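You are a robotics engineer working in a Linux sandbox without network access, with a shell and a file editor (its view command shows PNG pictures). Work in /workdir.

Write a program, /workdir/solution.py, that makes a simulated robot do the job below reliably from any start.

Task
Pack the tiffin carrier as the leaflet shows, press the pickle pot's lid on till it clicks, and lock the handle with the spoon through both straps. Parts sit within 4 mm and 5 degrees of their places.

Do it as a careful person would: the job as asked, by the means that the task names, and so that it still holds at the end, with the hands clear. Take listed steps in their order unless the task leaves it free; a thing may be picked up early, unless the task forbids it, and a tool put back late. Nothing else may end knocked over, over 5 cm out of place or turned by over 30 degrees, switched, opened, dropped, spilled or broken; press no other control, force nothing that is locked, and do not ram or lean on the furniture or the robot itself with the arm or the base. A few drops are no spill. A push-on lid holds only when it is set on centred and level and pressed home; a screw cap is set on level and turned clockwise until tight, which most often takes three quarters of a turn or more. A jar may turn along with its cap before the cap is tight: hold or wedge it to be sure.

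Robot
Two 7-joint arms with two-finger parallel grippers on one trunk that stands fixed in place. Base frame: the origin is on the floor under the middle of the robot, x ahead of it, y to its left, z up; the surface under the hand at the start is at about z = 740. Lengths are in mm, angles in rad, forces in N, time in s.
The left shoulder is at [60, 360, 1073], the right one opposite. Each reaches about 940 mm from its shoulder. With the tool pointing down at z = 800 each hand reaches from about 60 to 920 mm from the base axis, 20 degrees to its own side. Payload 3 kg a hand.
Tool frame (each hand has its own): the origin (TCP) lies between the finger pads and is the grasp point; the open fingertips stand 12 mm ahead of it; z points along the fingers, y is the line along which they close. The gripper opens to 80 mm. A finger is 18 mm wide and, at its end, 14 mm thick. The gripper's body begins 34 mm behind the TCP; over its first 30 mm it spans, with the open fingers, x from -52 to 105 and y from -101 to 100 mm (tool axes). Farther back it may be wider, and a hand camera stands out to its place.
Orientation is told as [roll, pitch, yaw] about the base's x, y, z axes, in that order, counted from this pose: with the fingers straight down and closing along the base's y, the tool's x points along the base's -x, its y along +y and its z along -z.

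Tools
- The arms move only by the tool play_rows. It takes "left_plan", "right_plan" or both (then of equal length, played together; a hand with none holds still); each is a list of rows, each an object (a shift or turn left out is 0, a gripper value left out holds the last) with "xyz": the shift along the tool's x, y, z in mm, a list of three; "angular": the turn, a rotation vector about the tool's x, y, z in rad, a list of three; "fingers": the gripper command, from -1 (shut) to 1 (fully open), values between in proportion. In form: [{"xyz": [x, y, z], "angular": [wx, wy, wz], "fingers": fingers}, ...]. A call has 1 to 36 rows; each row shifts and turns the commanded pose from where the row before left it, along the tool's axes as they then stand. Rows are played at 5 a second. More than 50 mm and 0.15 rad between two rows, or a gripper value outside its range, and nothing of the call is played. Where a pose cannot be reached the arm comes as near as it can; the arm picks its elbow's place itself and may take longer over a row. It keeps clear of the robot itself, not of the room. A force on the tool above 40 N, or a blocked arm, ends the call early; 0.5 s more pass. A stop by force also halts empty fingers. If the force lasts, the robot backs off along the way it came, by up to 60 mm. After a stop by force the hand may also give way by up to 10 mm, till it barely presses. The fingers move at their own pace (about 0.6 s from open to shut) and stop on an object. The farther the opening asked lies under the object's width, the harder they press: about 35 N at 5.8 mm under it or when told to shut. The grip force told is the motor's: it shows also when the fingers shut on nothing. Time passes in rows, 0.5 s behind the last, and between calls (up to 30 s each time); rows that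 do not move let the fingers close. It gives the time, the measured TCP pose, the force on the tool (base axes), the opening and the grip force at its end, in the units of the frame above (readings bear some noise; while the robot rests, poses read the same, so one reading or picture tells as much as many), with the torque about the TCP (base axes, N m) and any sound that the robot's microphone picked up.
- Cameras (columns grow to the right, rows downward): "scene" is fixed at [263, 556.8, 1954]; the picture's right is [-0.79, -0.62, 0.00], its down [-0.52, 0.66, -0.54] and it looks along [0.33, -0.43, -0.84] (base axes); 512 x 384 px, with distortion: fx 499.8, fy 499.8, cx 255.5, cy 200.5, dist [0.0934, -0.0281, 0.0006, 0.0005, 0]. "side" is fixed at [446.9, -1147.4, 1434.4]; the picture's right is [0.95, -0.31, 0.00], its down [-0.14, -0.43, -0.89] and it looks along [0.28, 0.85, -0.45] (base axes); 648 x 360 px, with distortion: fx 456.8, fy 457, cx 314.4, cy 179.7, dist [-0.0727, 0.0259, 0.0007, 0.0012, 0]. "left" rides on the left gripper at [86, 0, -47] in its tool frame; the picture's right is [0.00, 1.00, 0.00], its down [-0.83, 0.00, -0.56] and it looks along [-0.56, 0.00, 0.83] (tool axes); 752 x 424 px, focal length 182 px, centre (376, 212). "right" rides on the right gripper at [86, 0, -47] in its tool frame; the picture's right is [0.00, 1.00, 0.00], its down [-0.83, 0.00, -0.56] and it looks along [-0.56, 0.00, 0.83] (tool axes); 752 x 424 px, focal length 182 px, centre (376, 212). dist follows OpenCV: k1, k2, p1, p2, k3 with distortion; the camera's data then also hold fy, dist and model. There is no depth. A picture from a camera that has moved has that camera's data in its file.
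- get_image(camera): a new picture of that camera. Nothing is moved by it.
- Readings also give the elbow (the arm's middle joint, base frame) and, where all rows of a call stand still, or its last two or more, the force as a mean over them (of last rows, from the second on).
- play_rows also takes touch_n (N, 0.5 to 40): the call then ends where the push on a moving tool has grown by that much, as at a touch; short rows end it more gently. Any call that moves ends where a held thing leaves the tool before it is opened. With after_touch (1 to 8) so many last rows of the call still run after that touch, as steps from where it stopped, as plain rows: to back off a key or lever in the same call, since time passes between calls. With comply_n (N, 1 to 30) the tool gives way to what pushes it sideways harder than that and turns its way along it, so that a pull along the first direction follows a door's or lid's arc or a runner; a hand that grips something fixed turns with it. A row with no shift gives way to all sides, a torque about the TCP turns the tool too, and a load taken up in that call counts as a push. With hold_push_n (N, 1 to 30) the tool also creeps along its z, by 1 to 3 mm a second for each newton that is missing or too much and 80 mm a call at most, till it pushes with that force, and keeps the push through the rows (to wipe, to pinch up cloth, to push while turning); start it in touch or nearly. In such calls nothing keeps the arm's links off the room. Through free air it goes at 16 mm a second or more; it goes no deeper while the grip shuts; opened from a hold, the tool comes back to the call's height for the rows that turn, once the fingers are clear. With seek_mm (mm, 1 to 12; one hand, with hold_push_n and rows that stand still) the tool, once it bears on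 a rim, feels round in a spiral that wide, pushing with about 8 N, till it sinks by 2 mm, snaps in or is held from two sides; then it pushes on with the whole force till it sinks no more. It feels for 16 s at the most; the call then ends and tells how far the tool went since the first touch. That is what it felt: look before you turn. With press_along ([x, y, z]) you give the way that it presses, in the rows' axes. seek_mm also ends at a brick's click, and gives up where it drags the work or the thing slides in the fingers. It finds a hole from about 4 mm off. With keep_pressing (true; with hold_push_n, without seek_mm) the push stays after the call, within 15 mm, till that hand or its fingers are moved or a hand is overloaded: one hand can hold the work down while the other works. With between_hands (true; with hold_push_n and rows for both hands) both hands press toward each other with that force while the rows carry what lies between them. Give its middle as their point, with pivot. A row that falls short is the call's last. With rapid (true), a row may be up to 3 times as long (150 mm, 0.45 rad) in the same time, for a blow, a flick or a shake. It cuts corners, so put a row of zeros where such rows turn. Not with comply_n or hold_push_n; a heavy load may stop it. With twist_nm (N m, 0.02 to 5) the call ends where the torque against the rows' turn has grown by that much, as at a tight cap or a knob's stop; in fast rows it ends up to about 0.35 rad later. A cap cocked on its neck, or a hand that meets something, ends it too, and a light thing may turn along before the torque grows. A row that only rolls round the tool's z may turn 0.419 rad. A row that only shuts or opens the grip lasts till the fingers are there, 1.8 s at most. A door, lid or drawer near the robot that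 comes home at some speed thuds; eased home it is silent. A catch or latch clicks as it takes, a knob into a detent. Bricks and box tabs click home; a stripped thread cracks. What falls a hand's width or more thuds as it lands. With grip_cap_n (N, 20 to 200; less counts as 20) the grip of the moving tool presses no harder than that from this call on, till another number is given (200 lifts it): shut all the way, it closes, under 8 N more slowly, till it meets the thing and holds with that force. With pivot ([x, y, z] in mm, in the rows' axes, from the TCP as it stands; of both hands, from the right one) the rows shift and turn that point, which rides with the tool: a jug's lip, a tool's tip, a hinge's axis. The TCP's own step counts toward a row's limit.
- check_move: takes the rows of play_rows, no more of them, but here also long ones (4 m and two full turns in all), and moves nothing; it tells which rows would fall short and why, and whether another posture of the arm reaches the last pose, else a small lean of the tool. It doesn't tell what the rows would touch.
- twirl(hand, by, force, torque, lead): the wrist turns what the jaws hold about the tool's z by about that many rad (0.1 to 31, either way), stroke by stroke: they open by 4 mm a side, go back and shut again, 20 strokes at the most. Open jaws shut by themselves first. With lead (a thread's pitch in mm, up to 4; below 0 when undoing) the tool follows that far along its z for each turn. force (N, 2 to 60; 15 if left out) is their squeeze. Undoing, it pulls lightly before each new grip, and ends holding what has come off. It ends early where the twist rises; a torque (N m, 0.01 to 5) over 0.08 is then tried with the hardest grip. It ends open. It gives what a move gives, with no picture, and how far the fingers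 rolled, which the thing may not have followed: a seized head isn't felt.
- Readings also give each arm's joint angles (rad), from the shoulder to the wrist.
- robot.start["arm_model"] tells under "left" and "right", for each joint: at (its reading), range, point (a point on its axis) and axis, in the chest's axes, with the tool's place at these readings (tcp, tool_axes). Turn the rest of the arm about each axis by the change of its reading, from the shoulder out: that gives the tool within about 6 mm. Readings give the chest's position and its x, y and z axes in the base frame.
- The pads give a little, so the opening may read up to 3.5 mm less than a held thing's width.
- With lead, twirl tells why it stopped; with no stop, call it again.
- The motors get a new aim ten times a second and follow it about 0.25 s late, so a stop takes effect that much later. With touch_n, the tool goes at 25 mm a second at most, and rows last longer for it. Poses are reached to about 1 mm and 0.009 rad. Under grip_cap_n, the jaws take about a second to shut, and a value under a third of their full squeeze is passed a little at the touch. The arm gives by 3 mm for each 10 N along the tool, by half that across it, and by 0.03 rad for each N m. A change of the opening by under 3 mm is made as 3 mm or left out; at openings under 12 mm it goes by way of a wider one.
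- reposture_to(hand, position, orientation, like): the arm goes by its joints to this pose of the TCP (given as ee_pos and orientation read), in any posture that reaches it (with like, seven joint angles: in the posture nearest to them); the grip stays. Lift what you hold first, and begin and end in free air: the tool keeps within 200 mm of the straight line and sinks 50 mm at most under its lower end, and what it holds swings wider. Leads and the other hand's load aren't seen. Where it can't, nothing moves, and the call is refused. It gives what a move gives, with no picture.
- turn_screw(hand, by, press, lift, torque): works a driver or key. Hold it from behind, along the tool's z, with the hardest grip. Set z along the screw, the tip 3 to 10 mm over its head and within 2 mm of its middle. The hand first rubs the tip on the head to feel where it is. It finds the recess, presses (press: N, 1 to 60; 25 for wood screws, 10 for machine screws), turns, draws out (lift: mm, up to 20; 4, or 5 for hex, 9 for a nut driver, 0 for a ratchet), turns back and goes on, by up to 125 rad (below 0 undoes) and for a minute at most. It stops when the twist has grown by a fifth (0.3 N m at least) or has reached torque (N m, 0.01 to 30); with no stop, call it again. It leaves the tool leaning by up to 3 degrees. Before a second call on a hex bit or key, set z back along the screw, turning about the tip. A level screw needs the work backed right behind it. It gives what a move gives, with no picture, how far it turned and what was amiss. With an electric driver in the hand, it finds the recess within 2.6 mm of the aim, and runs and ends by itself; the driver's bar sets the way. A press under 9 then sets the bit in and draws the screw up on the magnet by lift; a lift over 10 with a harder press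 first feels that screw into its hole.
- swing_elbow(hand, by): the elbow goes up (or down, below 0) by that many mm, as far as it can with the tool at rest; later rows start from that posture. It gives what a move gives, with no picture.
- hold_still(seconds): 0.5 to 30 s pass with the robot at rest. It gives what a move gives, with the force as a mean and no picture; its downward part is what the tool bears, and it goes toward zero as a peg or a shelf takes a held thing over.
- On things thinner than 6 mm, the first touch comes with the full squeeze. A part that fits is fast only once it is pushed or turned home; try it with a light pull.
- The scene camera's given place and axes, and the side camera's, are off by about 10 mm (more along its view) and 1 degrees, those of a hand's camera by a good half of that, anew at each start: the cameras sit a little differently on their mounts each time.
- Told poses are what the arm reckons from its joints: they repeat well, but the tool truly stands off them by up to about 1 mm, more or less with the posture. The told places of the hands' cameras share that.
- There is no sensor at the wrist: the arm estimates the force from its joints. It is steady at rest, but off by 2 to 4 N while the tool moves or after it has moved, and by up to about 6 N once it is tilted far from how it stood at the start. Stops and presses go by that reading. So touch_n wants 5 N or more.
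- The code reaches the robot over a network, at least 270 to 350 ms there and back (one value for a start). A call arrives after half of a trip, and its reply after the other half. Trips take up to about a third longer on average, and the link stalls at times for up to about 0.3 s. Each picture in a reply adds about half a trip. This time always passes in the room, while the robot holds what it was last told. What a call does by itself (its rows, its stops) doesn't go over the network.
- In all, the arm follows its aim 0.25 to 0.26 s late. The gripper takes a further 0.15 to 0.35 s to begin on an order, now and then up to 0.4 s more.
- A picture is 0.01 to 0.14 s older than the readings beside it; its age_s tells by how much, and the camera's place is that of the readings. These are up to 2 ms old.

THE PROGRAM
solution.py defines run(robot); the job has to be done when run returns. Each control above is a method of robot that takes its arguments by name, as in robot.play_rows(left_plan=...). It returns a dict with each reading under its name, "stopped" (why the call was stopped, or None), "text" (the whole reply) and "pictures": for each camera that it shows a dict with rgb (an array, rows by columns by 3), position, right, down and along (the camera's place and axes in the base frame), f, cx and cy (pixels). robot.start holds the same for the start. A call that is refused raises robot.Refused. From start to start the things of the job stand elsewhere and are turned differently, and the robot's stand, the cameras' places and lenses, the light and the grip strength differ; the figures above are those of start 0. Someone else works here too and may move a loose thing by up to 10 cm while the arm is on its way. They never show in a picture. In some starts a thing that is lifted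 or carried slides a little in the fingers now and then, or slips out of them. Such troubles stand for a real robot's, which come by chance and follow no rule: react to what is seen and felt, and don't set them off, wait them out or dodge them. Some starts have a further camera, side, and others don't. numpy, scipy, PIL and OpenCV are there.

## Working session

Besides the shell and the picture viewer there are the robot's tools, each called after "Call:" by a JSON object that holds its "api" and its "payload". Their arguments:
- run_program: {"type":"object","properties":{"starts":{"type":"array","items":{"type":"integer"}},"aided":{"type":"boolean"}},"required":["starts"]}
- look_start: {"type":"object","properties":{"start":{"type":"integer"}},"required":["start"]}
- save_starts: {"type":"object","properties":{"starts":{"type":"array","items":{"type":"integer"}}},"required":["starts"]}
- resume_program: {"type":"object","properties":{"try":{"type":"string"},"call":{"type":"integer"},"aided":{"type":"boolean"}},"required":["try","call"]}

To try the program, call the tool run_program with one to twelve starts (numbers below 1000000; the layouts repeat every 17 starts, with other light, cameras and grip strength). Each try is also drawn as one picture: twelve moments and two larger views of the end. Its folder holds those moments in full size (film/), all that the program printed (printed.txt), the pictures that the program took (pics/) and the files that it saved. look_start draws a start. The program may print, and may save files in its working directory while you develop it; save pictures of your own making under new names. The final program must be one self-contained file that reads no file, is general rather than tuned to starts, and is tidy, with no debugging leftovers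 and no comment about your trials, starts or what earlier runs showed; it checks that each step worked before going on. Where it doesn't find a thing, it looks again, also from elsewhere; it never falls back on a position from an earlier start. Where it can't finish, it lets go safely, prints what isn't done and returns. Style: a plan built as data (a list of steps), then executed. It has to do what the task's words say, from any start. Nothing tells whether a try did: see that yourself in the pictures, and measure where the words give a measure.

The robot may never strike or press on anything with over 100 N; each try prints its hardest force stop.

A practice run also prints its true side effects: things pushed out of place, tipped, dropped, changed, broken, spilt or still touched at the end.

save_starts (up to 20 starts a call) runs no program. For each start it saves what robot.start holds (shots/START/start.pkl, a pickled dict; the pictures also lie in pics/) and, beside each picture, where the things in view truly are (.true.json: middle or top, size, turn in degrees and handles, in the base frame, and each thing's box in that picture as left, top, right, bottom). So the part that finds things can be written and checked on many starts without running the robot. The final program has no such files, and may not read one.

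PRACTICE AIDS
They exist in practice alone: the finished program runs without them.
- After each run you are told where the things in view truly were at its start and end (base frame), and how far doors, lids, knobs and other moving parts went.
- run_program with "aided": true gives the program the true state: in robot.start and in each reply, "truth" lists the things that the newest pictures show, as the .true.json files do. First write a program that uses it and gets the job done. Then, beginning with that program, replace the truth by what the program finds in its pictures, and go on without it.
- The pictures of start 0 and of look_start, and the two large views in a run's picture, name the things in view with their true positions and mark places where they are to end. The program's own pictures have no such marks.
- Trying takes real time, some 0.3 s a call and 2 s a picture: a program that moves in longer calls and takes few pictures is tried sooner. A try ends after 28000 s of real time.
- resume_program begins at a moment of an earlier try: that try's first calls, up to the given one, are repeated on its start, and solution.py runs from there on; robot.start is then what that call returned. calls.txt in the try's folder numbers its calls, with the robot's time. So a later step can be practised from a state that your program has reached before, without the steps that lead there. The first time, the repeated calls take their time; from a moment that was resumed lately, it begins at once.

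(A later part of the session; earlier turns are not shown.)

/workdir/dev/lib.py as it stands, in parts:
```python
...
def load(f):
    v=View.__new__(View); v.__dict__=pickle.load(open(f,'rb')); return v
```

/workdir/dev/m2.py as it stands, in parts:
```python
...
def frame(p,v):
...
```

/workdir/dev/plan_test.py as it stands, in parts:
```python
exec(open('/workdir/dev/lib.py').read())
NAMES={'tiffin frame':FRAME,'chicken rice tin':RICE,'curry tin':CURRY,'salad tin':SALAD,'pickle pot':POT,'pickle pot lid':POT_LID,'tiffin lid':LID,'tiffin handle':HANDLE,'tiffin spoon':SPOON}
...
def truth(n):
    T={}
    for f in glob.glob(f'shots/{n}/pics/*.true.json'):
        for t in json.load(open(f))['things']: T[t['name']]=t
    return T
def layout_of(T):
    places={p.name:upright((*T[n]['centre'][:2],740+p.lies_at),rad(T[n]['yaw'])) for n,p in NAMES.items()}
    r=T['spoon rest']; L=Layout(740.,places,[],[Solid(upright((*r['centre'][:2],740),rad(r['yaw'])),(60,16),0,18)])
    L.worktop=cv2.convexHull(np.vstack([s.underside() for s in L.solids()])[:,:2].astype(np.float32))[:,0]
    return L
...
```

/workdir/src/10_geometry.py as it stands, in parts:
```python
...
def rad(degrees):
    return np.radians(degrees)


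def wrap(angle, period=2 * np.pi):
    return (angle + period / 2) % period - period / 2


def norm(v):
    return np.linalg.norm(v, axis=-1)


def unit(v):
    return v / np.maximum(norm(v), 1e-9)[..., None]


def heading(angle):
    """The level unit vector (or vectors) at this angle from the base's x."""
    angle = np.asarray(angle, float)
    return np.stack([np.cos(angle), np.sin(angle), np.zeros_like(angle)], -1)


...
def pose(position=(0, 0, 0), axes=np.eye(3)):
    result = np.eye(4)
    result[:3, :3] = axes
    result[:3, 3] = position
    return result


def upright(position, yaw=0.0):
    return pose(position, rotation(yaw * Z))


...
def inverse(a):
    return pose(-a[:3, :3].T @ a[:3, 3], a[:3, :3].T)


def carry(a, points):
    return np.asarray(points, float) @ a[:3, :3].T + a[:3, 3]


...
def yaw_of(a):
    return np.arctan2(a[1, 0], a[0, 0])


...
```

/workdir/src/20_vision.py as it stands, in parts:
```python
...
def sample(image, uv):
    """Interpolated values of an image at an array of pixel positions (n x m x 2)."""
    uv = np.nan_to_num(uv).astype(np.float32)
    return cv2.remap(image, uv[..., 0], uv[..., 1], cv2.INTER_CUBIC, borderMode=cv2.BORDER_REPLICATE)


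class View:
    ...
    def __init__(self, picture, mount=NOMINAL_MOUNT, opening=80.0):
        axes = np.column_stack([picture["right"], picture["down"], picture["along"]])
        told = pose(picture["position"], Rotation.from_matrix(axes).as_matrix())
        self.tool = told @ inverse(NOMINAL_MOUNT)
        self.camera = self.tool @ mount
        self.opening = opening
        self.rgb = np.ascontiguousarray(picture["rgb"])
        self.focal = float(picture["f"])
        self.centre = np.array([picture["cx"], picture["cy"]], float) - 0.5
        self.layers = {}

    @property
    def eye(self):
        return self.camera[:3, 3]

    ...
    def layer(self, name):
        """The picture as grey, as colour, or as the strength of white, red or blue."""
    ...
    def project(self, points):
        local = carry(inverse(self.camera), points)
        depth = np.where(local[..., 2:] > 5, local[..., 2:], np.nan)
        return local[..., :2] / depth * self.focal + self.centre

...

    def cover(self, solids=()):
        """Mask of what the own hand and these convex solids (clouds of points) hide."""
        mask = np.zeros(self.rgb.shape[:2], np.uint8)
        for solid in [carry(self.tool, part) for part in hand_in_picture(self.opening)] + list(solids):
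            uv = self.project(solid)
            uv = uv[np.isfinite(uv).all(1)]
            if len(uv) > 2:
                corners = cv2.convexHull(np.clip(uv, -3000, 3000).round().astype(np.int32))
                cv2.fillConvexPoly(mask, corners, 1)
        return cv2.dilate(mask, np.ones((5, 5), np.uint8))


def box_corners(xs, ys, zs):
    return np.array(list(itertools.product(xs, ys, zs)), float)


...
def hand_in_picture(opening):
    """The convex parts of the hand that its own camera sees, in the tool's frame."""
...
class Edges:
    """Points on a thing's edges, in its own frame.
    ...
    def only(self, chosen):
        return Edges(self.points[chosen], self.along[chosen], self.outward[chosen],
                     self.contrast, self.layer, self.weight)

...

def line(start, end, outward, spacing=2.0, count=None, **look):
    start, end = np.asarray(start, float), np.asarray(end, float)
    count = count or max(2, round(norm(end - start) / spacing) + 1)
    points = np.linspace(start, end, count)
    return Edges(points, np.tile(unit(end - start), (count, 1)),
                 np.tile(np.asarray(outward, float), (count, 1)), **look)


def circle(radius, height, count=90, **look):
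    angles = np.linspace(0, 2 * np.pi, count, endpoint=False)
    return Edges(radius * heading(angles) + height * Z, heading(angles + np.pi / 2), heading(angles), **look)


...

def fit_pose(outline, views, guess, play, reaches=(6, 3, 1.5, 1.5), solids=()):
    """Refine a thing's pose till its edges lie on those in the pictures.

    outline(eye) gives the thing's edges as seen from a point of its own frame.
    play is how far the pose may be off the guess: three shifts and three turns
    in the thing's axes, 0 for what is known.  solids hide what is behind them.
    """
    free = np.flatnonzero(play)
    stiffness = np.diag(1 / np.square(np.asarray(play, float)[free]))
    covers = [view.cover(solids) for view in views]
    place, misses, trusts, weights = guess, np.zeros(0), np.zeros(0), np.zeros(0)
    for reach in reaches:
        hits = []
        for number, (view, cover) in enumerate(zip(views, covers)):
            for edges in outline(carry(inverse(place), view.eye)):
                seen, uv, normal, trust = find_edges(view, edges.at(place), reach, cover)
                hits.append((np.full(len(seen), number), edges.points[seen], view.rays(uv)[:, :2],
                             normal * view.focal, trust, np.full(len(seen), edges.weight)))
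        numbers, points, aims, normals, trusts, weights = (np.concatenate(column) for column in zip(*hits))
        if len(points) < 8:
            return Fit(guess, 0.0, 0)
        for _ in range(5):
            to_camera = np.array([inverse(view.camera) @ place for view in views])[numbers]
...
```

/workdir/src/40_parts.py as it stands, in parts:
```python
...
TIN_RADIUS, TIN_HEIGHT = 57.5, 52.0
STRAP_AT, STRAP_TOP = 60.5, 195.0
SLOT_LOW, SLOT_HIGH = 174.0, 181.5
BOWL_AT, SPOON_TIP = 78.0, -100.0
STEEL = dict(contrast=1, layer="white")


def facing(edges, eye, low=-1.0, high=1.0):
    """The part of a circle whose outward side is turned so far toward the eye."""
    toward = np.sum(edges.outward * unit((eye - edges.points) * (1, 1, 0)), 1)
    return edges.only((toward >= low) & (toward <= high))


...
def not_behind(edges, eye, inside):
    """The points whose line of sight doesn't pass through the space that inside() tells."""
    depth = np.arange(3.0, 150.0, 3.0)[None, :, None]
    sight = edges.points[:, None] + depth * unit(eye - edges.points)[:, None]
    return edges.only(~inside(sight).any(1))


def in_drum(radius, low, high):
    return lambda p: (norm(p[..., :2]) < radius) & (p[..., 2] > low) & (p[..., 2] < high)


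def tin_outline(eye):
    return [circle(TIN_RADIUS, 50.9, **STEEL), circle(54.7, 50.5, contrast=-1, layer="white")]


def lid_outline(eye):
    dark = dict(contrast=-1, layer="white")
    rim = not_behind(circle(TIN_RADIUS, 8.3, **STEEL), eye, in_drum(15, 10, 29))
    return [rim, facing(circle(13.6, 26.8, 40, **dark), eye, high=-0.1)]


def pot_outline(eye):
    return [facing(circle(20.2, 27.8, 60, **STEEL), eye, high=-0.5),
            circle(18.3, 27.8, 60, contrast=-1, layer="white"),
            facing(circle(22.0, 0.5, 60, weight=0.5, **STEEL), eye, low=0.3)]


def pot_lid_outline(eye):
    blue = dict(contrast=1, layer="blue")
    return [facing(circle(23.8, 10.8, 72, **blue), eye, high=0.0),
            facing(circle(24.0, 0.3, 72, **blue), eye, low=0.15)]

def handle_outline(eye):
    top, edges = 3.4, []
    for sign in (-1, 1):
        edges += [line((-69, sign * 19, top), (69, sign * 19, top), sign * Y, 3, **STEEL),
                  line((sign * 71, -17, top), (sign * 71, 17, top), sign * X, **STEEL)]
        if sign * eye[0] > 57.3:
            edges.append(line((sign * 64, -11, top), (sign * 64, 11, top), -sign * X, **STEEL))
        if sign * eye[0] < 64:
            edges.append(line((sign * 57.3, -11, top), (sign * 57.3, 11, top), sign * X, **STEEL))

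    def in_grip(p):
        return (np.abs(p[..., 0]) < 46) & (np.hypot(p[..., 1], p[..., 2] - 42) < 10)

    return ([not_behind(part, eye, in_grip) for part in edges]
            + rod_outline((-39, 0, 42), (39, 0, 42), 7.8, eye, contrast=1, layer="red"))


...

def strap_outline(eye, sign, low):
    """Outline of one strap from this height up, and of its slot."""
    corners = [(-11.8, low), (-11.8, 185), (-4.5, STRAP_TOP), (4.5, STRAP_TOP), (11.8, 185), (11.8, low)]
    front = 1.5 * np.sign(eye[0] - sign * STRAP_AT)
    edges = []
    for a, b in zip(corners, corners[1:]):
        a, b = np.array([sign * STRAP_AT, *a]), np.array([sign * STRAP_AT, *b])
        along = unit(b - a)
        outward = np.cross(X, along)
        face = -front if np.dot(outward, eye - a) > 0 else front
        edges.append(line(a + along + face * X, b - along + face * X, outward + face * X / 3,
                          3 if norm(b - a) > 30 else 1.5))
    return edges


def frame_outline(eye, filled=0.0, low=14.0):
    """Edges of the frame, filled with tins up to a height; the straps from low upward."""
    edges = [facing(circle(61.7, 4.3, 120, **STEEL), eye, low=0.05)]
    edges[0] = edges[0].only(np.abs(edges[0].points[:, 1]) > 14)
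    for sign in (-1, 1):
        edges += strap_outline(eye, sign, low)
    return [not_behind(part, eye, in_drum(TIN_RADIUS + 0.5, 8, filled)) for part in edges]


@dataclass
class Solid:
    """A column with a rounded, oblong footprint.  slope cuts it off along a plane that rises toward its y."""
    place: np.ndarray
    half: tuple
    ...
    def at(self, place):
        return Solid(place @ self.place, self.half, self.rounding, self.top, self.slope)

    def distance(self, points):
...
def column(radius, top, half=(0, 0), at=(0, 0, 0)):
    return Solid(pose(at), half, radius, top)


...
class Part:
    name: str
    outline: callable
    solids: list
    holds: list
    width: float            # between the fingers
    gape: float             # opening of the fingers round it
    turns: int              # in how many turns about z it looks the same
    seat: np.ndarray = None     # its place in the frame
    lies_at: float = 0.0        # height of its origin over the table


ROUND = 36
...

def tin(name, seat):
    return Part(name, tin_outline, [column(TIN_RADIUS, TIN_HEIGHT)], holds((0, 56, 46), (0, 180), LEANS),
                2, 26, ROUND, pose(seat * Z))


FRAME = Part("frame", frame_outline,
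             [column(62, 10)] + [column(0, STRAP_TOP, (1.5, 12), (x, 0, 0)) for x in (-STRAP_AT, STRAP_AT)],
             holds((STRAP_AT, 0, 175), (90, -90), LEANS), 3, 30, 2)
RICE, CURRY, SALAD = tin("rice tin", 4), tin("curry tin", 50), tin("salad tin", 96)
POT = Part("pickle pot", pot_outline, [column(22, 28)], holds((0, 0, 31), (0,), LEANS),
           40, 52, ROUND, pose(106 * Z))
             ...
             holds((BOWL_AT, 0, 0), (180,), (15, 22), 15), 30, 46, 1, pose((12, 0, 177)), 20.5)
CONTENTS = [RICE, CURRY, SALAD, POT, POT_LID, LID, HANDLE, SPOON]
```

View /workdir/view/a.png

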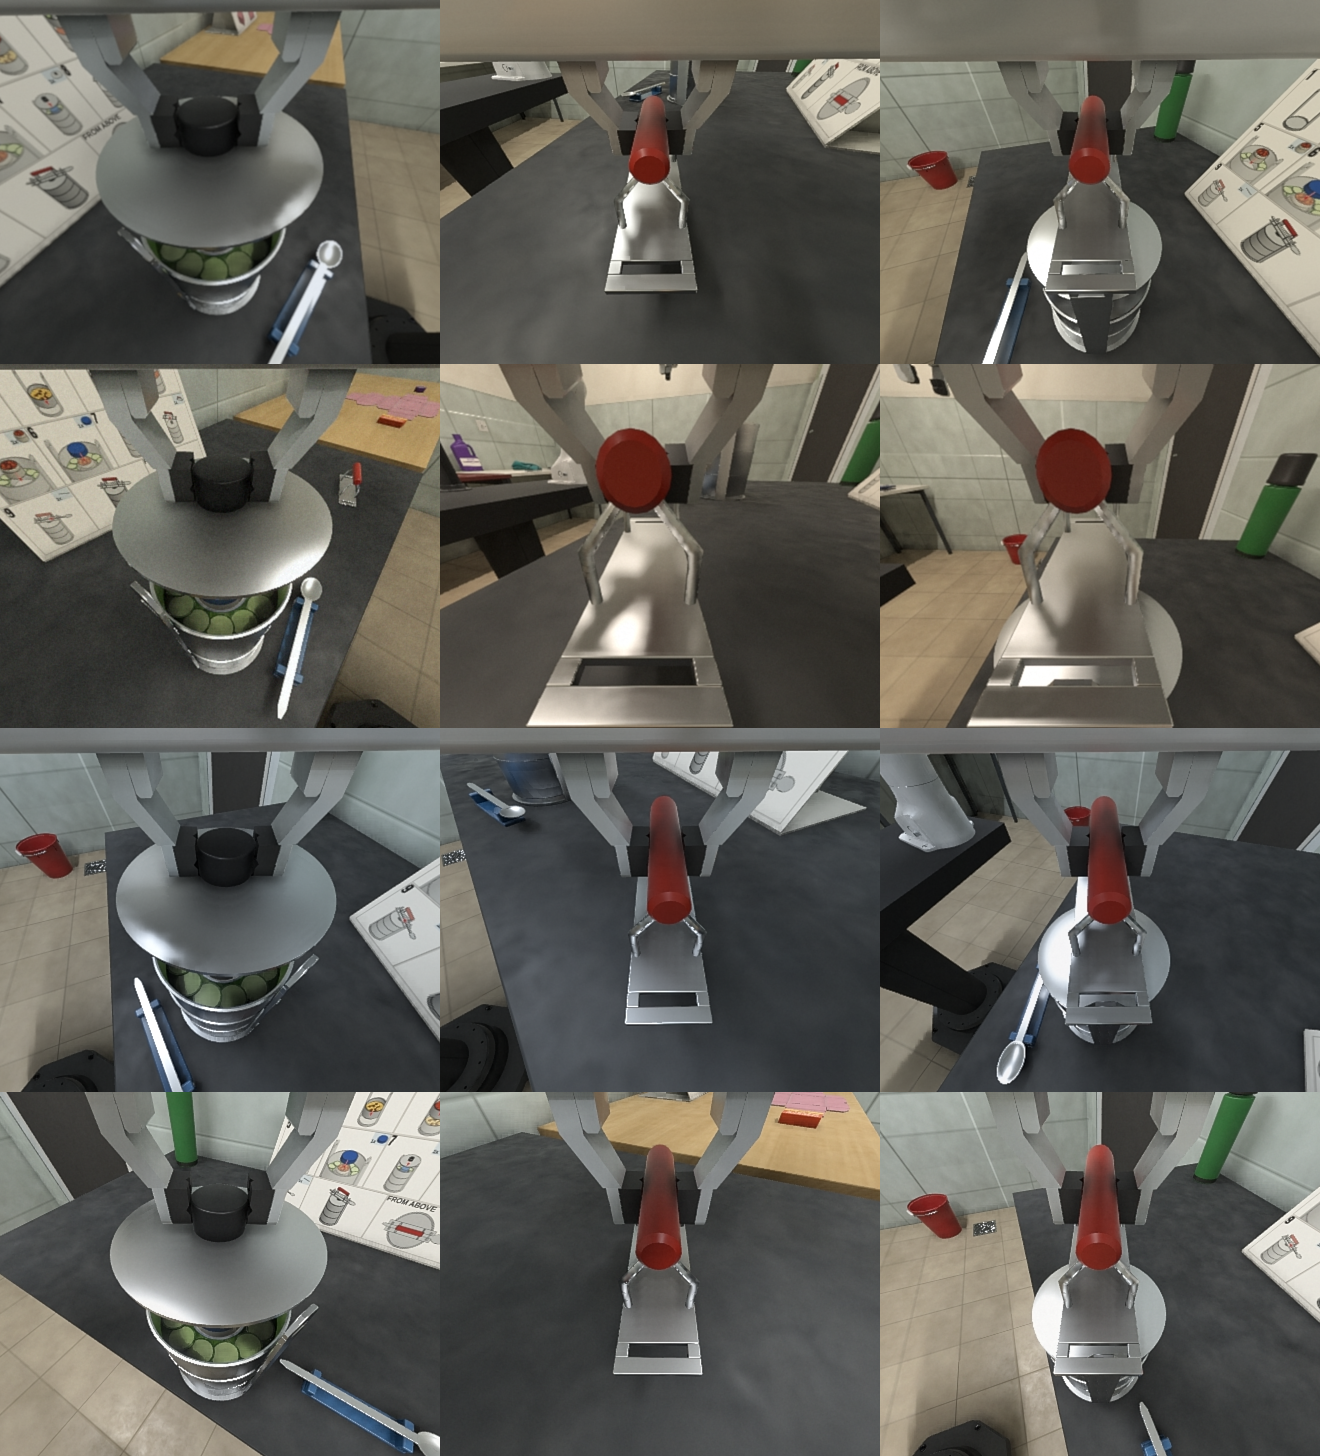

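```bash
cd /workdir && python3 - <<'EOF'
s=open('src/40_parts.py').read()
a=s.index('def tin_outline'); b=s.index('def handle_outline')
s=s[:a]+'''def tin_outline(eye):
    return [circle(TIN_RADIUS, 50.9, **STEEL), circle(54.7, 50.5, **HOLLOW)]


def lid_outline(eye):
    rim = not_behind(circle(TIN_RADIUS, 8.3, **STEEL), eye, in_drum(15, 10, 29))
    return [rim, facing(circle(13.6, 26.8, 40, **HOLLOW), eye, high=-0.1)]


def pot_outline(eye):
    return [facing(circle(19.7, 27.4, 60, **STEEL), eye, high=-0.3), circle(17.7, 27.4, 60, **HOLLOW),
            facing(circle(22.2, 1.2, 60, weight=0.5, **STEEL), eye, low=0.3)]


def pot_lid_outline(eye):
    return [facing(circle(23.6, 10.8, 72, **BLUE), eye, high=0.0), facing(circle(23.5, 0, 72, **BLUE), eye, low=0.15)]


'''+s[b:]
s=s.replace('STEEL = dict(contrast=1, layer="white")\n','''STEEL, HOLLOW = dict(contrast=1, layer="white"), dict(contrast=-1, layer="white")
RED, BLUE = dict(contrast=1, layer="red"), dict(contrast=1, layer="blue")
''').replace('7.8, eye, contrast=1, layer="red")','7.8, eye, **RED)').replace('STRAP_AT, STRAP_TOP = 60.5, 195.0','STRAP_AT, STRAP_TOP = 60.6, 194.7')
a=s.index('def strap_outline'); b=s.index('@dataclass\nclass Solid')
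s=s[:a]+'''def strap_outline(eye, sign, low):
    """One strap from this height up.  Its flanks mirror the room, but its narrow top faces are bright."""
    corners = [(-11.8, low), (-11.8, 185), (-4.5, STRAP_TOP), (4.5, STRAP_TOP), (11.8, 185), (11.8, low)]
    front = 1.5 * np.sign(eye[0] - sign * STRAP_AT)
    edges = []
    for a, b in zip(corners, corners[1:]):
        a, b = np.array([sign * STRAP_AT, *a]), np.array([sign * STRAP_AT, *b])
        along = unit(b - a)
        outward = np.cross(X, along)
        turned_to_eye = np.dot(outward, unit(eye - a))
        if outward[2] > 0.1 and turned_to_eye > 0.2:
            edges += [line(a + along + x * X, b - along + x * X, x * X, count=7, weight=2, **STEEL)
                      for x in (-1.5, 1.5)]
        else:
            face = -front if turned_to_eye > 0 else front
            edges.append(line(a + along + face * X, b - along + face * X, outward + face * X / 3,
                              6 if norm(b - a) > 30 else 2, weight=0.6))
    return edges


def frame_outline(eye, filled=0.0, low=14.0):
    """Edges of the frame, filled with tins up to a height; the straps from low upward."""
    base = facing(circle(62.0, 4.0, 120, **STEEL), eye, low=0.05 if filled else -1)
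    edges = [base.only(np.abs(base.points[:, 1]) > 14)] + strap_outline(eye, -1, low) + strap_outline(eye, 1, low)
    return [not_behind(part, eye, in_drum(TIN_RADIUS + 0.5, 8, filled)) for part in edges] if filled else edges


'''+s[b:]
s=s.replace('''    lies_at: float = 0.0        # height of its origin over the table
''','''    lies_at: float = 0.0        # height of its origin over the table
    hue: float = None           # of the food in it, in degrees
''').replace('''def tin(name, seat):''','''def tin(name, seat, hue):''').replace("2, 26, ROUND, pose(seat * Z))","2, 26, ROUND, pose(seat * Z), hue=hue)").replace('tin("rice tin", 4), tin("curry tin", 50), tin("salad tin", 96)','tin("rice tin", 4, 42), tin("curry tin", 50, 12), tin("salad tin", 96, 85)')
open('src/40_parts.py','w').write(s)

s=open('src/20_vision.py').read()
s=s.replace('''def line(start, end''','''def merged(outline):
    """The same edges in as few groups as their looks allow."""
    groups = {}
    for edges in outline:
        groups.setdefault((edges.contrast, edges.layer, edges.weight), []).append(edges)
    return [Edges(*(np.vstack([getattr(edges, name) for edges in group]) for name in ("points", "along", "outward")),
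                  *look) for look, group in groups.items()]


def line(start, end''').replace("for edges in outline(carry(inverse(place), view.eye)):","for edges in merged(outline(carry(inverse(place), view.eye))):")
open('src/20_vision.py','w').write(s)
EOF
cat > src/45_finding.py <<'EOF'
# ---------------------------------------------------------------- finding things

CELL = 2.5


class Chart:
    """The edges in a set of views, drawn from above as they would lie at a given height."""

    def __init__(self, views, low, high):
        self.views = views
        xs, ys = (np.arange(a, b, CELL) for a, b in zip(low, high))
        self.grid = box_corners(xs, ys, (0,)).reshape(len(xs), len(ys), 3)
        self.free = [1 - view.cover().astype(np.float32) for view in views]
        self.slopes = {}

    def slope(self, layer, height):
        """The mean direction, along x and y, in which a layer grows brighter."""
        if (layer, height) not in self.slopes:
            total, weights = np.zeros((2,) + self.grid.shape[:2], np.float32), 0.05
            for view, free in zip(self.views, self.free):
                points = self.grid + height * Z
                uv = view.project(points)
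                weight = (view.inside(uv) & (sample(free, uv) > 0.9)).astype(np.float32)
                weight = cv2.erode(weight, np.ones((5, 5))) * (300 / (norm(points - view.eye) + 100)) ** 2
                flat = cv2.GaussianBlur(sample(view.layer(layer), uv), (0, 0), 0.7)
                slope = np.array(np.gradient(flat))
                total += weight * slope / (np.hypot(*slope) + 6)
                weights = weights + weight
            self.slopes[layer, height] = (total / weights).astype(np.float32)
        return self.slopes[layer, height]

    def likeness(self, outline, place):
        """For each cell, how well the edges agree with an outline at this height and turn."""
        kernels, total = {}, 0.0
        for edges in outline:
            edges = edges.at(place)
            cells = (edges.points[:, :2] / CELL).round().astype(int)
            for cell, height, outward in zip(cells, edges.points[:, 2], edges.outward):
                kernels.setdefault((edges.layer, 4 * round(height / 4)), []).append(
                    (*cell, *(-edges.contrast * edges.weight * outward[:2])))
            total += edges.weight * len(cells)
        score = np.zeros(self.grid.shape[:2], np.float32)
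        for key, taps in kernels.items():
            taps = np.array(taps)
            size = int(np.abs(taps[:, :2]).max())
            for axis, slope in enumerate(self.slope(*key)):
                kernel = np.zeros((2 * size + 1,) * 2, np.float32)
                np.add.at(kernel, tuple(taps[:, :2].astype(int).T + size), taps[:, 2 + axis])
                score += cv2.filter2D(slope, -1, kernel, borderType=cv2.BORDER_CONSTANT)
        return score / total

    def candidates(self, outline, turns, height, count=5):
        """The likeliest upright poses of a thing whose origin lies at this height."""
        eyes = 150 * heading(np.pi / 4 + np.pi / 2 * np.arange(4)) + 500 * Z
        marks = [edges for eye in eyes for edges in merged(outline(eye)) if edges.contrast]
        yaws = [0.0] if turns == ROUND else np.arange(0, 2 * np.pi / turns, rad(3))
        scores = np.array([self.likeness(marks, upright(height * Z, yaw)) for yaw in yaws])
        best, found = scores.max(0), []
        for _ in range(count):
            cell = np.unravel_index(best.argmax(), best.shape)
            found.append(upright(self.grid[cell] + height * Z, yaws[scores[(slice(None), *cell)].argmax()]))
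            best[norm(self.grid - self.grid[cell]) < 20] = -1
        return found


def nearest_views(views, point, count=5):
    seeing = [view for view in views if view.sees(point)]
    return sorted(seeing, key=lambda view: norm(view.eye - point))[:count]


def food_hue(views, place):
    ring = carry(place, 38 * heading(np.linspace(0, 2 * np.pi, 24)) + 32 * Z)
    colours = np.vstack([sample(view.rgb, view.project(ring)[None])[0][view.sees(ring)] for view in views])
    red, green, blue = colours.astype(float).T
    return np.degrees(np.angle(np.sum(red + green * np.exp(2j * np.pi / 3) + blue * np.exp(-2j * np.pi / 3))))


def holds_its_food(part, views, place):
    if part.hue is None:
        return True
    hue = food_hue(views, place)
    return part is min(TINS, key=lambda tin: abs(wrap(tin.hue - hue, 360)))


def table_play(part):
    """How far a first guess of a part that stands on the table may be off."""
    return 6, 6, 2, 0, 0, 0 if part.turns == ROUND else 0.08


def detect(part, outline, chart, height):
    """The best fit of a part in a chart's views, or None."""
    best = None
    for guess in chart.candidates(outline, part.turns, height):
        views = nearest_views(chart.views, guess[:3, 3])
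        if views:
            fit = fit_pose(outline, views, guess, table_play(part), (3, 2, 1.5))
            if (fit.share > (best.share if best else 0.5) and fit.count > 30 and abs(fit.place[2, 3] - height) < 8
                    and holds_its_food(part, views, fit.place)):
                best = fit
    return best


def spots_in_room(views, pairs):
    """The points where matched rays meet."""
    cameras = np.array([view.camera for view in views])
    one, other = cameras[pairs[:, 0].astype(int)], cameras[pairs[:, 1].astype(int)]
    a = unit(np.einsum("nij,nj->ni", one[:, :3, :3], pairs[:, 2:5]))
    b = unit(np.einsum("nij,nj->ni", other[:, :3, :3], pairs[:, 5:8]))
    base, across = other[:, :3, 3] - one[:, :3, 3], np.cross(a, b)
    depth = np.sum(np.cross(base, b) * across, 1) / np.maximum(norm(across) ** 2, 1e-9)
    meet = (norm(across) > 0.1) & (depth > 0) & (np.abs(np.sum(base * unit(across), 1)) < 0.005 * depth)
    return (one[:, :3, 3] + depth[:, None] * a)[meet]


def strange_things(spots, known, table, size=45.0):
    """Columns that cover what else stands on the table, such as the leaflet."""
    spots = spots[(spots[:, 2] > table + 12) & (spots[:, 2] < table + 300) & (norm(spots[:, :2]) < 1300)]
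    for solid in known:
        spots = spots[solid.distance(spots) > 25]
    apart = norm(spots[:, None] - spots[None])
    spots = spots[np.sum((apart > 6) & (apart < 50), 1) >= 4]
    cells = np.floor(spots[:, :2] / size)
    columns = []
    for cell in np.unique(cells, axis=0):
        group = spots[(cells == cell).all(1)]
        columns.append(column(0.75 * size, group[:, 2].max() + 10 - table, at=(*group[:, :2].mean(0), table)))
    return columns


EOF
python3 - <<'EOF'
s=open('/workdir/src/20_vision.py').read()
s=s.replace('''    def cover(self, solids=()):
        """Mask of what the own hand and these convex solids (clouds of points) hide."""
        mask = np.zeros(self.rgb.shape[:2], np.uint8)
        for solid in [carry(self.tool, part) for part in hand_in_picture(self.opening)] + list(solids):
            uv = self.project(solid)
''','''    def sees(self, points):
        uv = self.project(points)
        inside = self.inside(uv)
        pixel = np.where(inside[..., None], uv, 0).round().astype(int)
        return inside & (self.cover()[pixel[..., 1], pixel[..., 0]] == 0)

    def past(self, load):
        """The same view with a load in the way: convex clouds of points in the tool's frame."""
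        other = copy.copy(self)
        other.load = load
        return other

    def cover(self):
        """Mask of what the own hand and its load hide."""
        mask = np.zeros(self.rgb.shape[:2], np.uint8)
        for solid in hand_in_picture(self.opening) + self.load:
            uv = self.project(carry(self.tool, solid))
''').replace('''        self.layers = {}

    @property''','''        self.layers = {}
        self.load = []

    @property''').replace(", reaches=(6, 3, 1.5, 1.5), solids=()):",", reaches=(6, 3, 1.5, 1.5)):").replace("0 for what is known.  solids hide what is behind them.","0 for what is known.").replace("view.cover(solids) for","view.cover() for")
open('/workdir/src/20_vision.py','w').write(s)
s=open('/workdir/src/40_parts.py').read()
s=s.replace("CONTENTS = [RICE, CURRY, SALAD, POT,","TINS = [RICE, CURRY, SALAD]\nCONTENTS = TINS + [POT,")
open('/workdir/src/40_parts.py','w').write(s)
s=open('/workdir/dev/lib.py').read()
s=s.replace("v.__dict__=pickle.load(open(f,'rb')); return v","v.__dict__={'load':[],**pickle.load(open(f,'rb'))}; return v")
open('/workdir/dev/lib.py','w').write(s)
EOF
cat > dev/det_test.py <<'EOF'
exec(open('/workdir/dev/plan_test.py').read().split("if __name__")[0])
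for run in sys.argv[1:]:
    s=int(run.split('start')[1]); vs=[load(f) for f in sorted(glob.glob(f'{run}/survey*.pkl'))]
    L=layout_of(truth(s%17)); ch=Chart(vs,(450,-750),(1100,750)); out=f'{s}:'; t=time.time()
    for p in [FRAME]+CONTENTS:
        f=detect(p,p.outline,ch,740+p.lies_at); P=L.places[p.name]
        if not f: out+=f' | {p.name} NONE'; continue
        e=norm((f.place-P)[:2,3]); dy=0 if p.turns==ROUND else np.degrees(wrap(yaw_of(f.place)-yaw_of(P),2*np.pi/p.turns))
        out+=f' | {p.name.split()[0]} {e:.0f},{(f.place-P)[2,3]:.0f},{dy:.0f} {f.share:.2f}'+(f' h{food_hue(nearest_views(vs,P[:3,3]),f.place):.0f}' if p.hue else '')+(' BAD' if e>5 or abs(dy)>3 else '')
    print(out,f'{time.time()-t:.0f}s',flush=True)
EOF
python3 dev/det_test.py runs/014_start*
```

```text
1: | frame 2,-1,1 0.70 | rice 2,0,0 0.98 h44 | curry 2,1,0 0.92 h13 | salad 2,0,0 0.86 h80 | pickle 2,1,0 0.67 | pot 2,-0,0 0.77 | tiffin 1,1,0 1.00 | handle 1,2,0 0.99 | spoon 2,0,-0 0.87 15s
2: | frame 2,-0,-0 0.82 | rice 2,-0,0 1.00 h41 | curry 1,1,0 0.99 h13 | salad 2,2,0 0.96 h70 | pickle 3,-0,0 0.87 | pot 1,-1,0 0.81 | tiffin 1,1,0 1.00 | handle 1,2,1 0.99 | spoon 1,1,0 0.97 15s
3: | frame 2,-0,-0 0.87 | rice 1,1,0 0.97 h44 | curry 2,-0,0 0.92 h12 | salad 1,0,0 0.90 h84 | pickle 2,0,0 0.69 | pot 2,0,0 0.80 | tiffin 1,-1,0 0.91 | handle 1,1,-0 1.00 | spoon 2,0,0 1.00 14s
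4: | frame 1,-0,0 0.85 | rice 1,-0,0 0.99 h44 | curry 1,0,0 0.99 h13 | salad 1,0,0 0.96 h76 | pickle 0,1,0 0.82 | pot 0,-0,0 0.83 | tiffin 0,1,0 1.00 | handle 1,1,0 0.92 | spoon 1,-0,-0 1.00 14s
5: | frame 0,-0,-0 0.72 | rice 1,0,0 0.96 h42 | curry 0,1,0 0.69 h13 | salad 1,0,0 0.87 h72 | pickle 1,0,0 0.95 | pot 1,0,0 0.93 | tiffin 1,1,0 0.92 | handle 3,-2,0 0.88 | spoon 1,1,0 0.81 13s
6: | frame 2,-1,0 0.75 | rice 1,-0,0 0.99 h55 | curry 1,1,0 1.00 h12 | salad 2,-0,0 0.97 h89 | pickle 2,-0,0 0.90 | pot 2,-0,0 0.85 | tiffin 1,1,0 1.00 | handle 1,1,-0 0.99 | spoon 0,0,0 0.93 14s
7: | frame 1,-1,0 0.82 | rice 1,-0,0 1.00 h43 | curry 1,1,0 0.96 h12 | salad 2,1,0 0.97 h87 | pickle 2,1,0 0.95 | pot 1,0,0 0.88 | tiffin 1,1,0 1.00 | handle 1,1,0 0.99 | spoon 1,2,-0 0.94 14s
8: | frame 0,1,-0 0.80 | rice 1,0,0 0.99 h46 | curry 2,1,0 0.97 h13 | salad 2,1,0 0.90 h85 | pickle 1,1,0 0.80 | pot 1,-0,0 0.78 | tiffin 2,0,0 1.00 | handle 1,1,0 1.00 | spoon 1,0,0 1.00 13s
```

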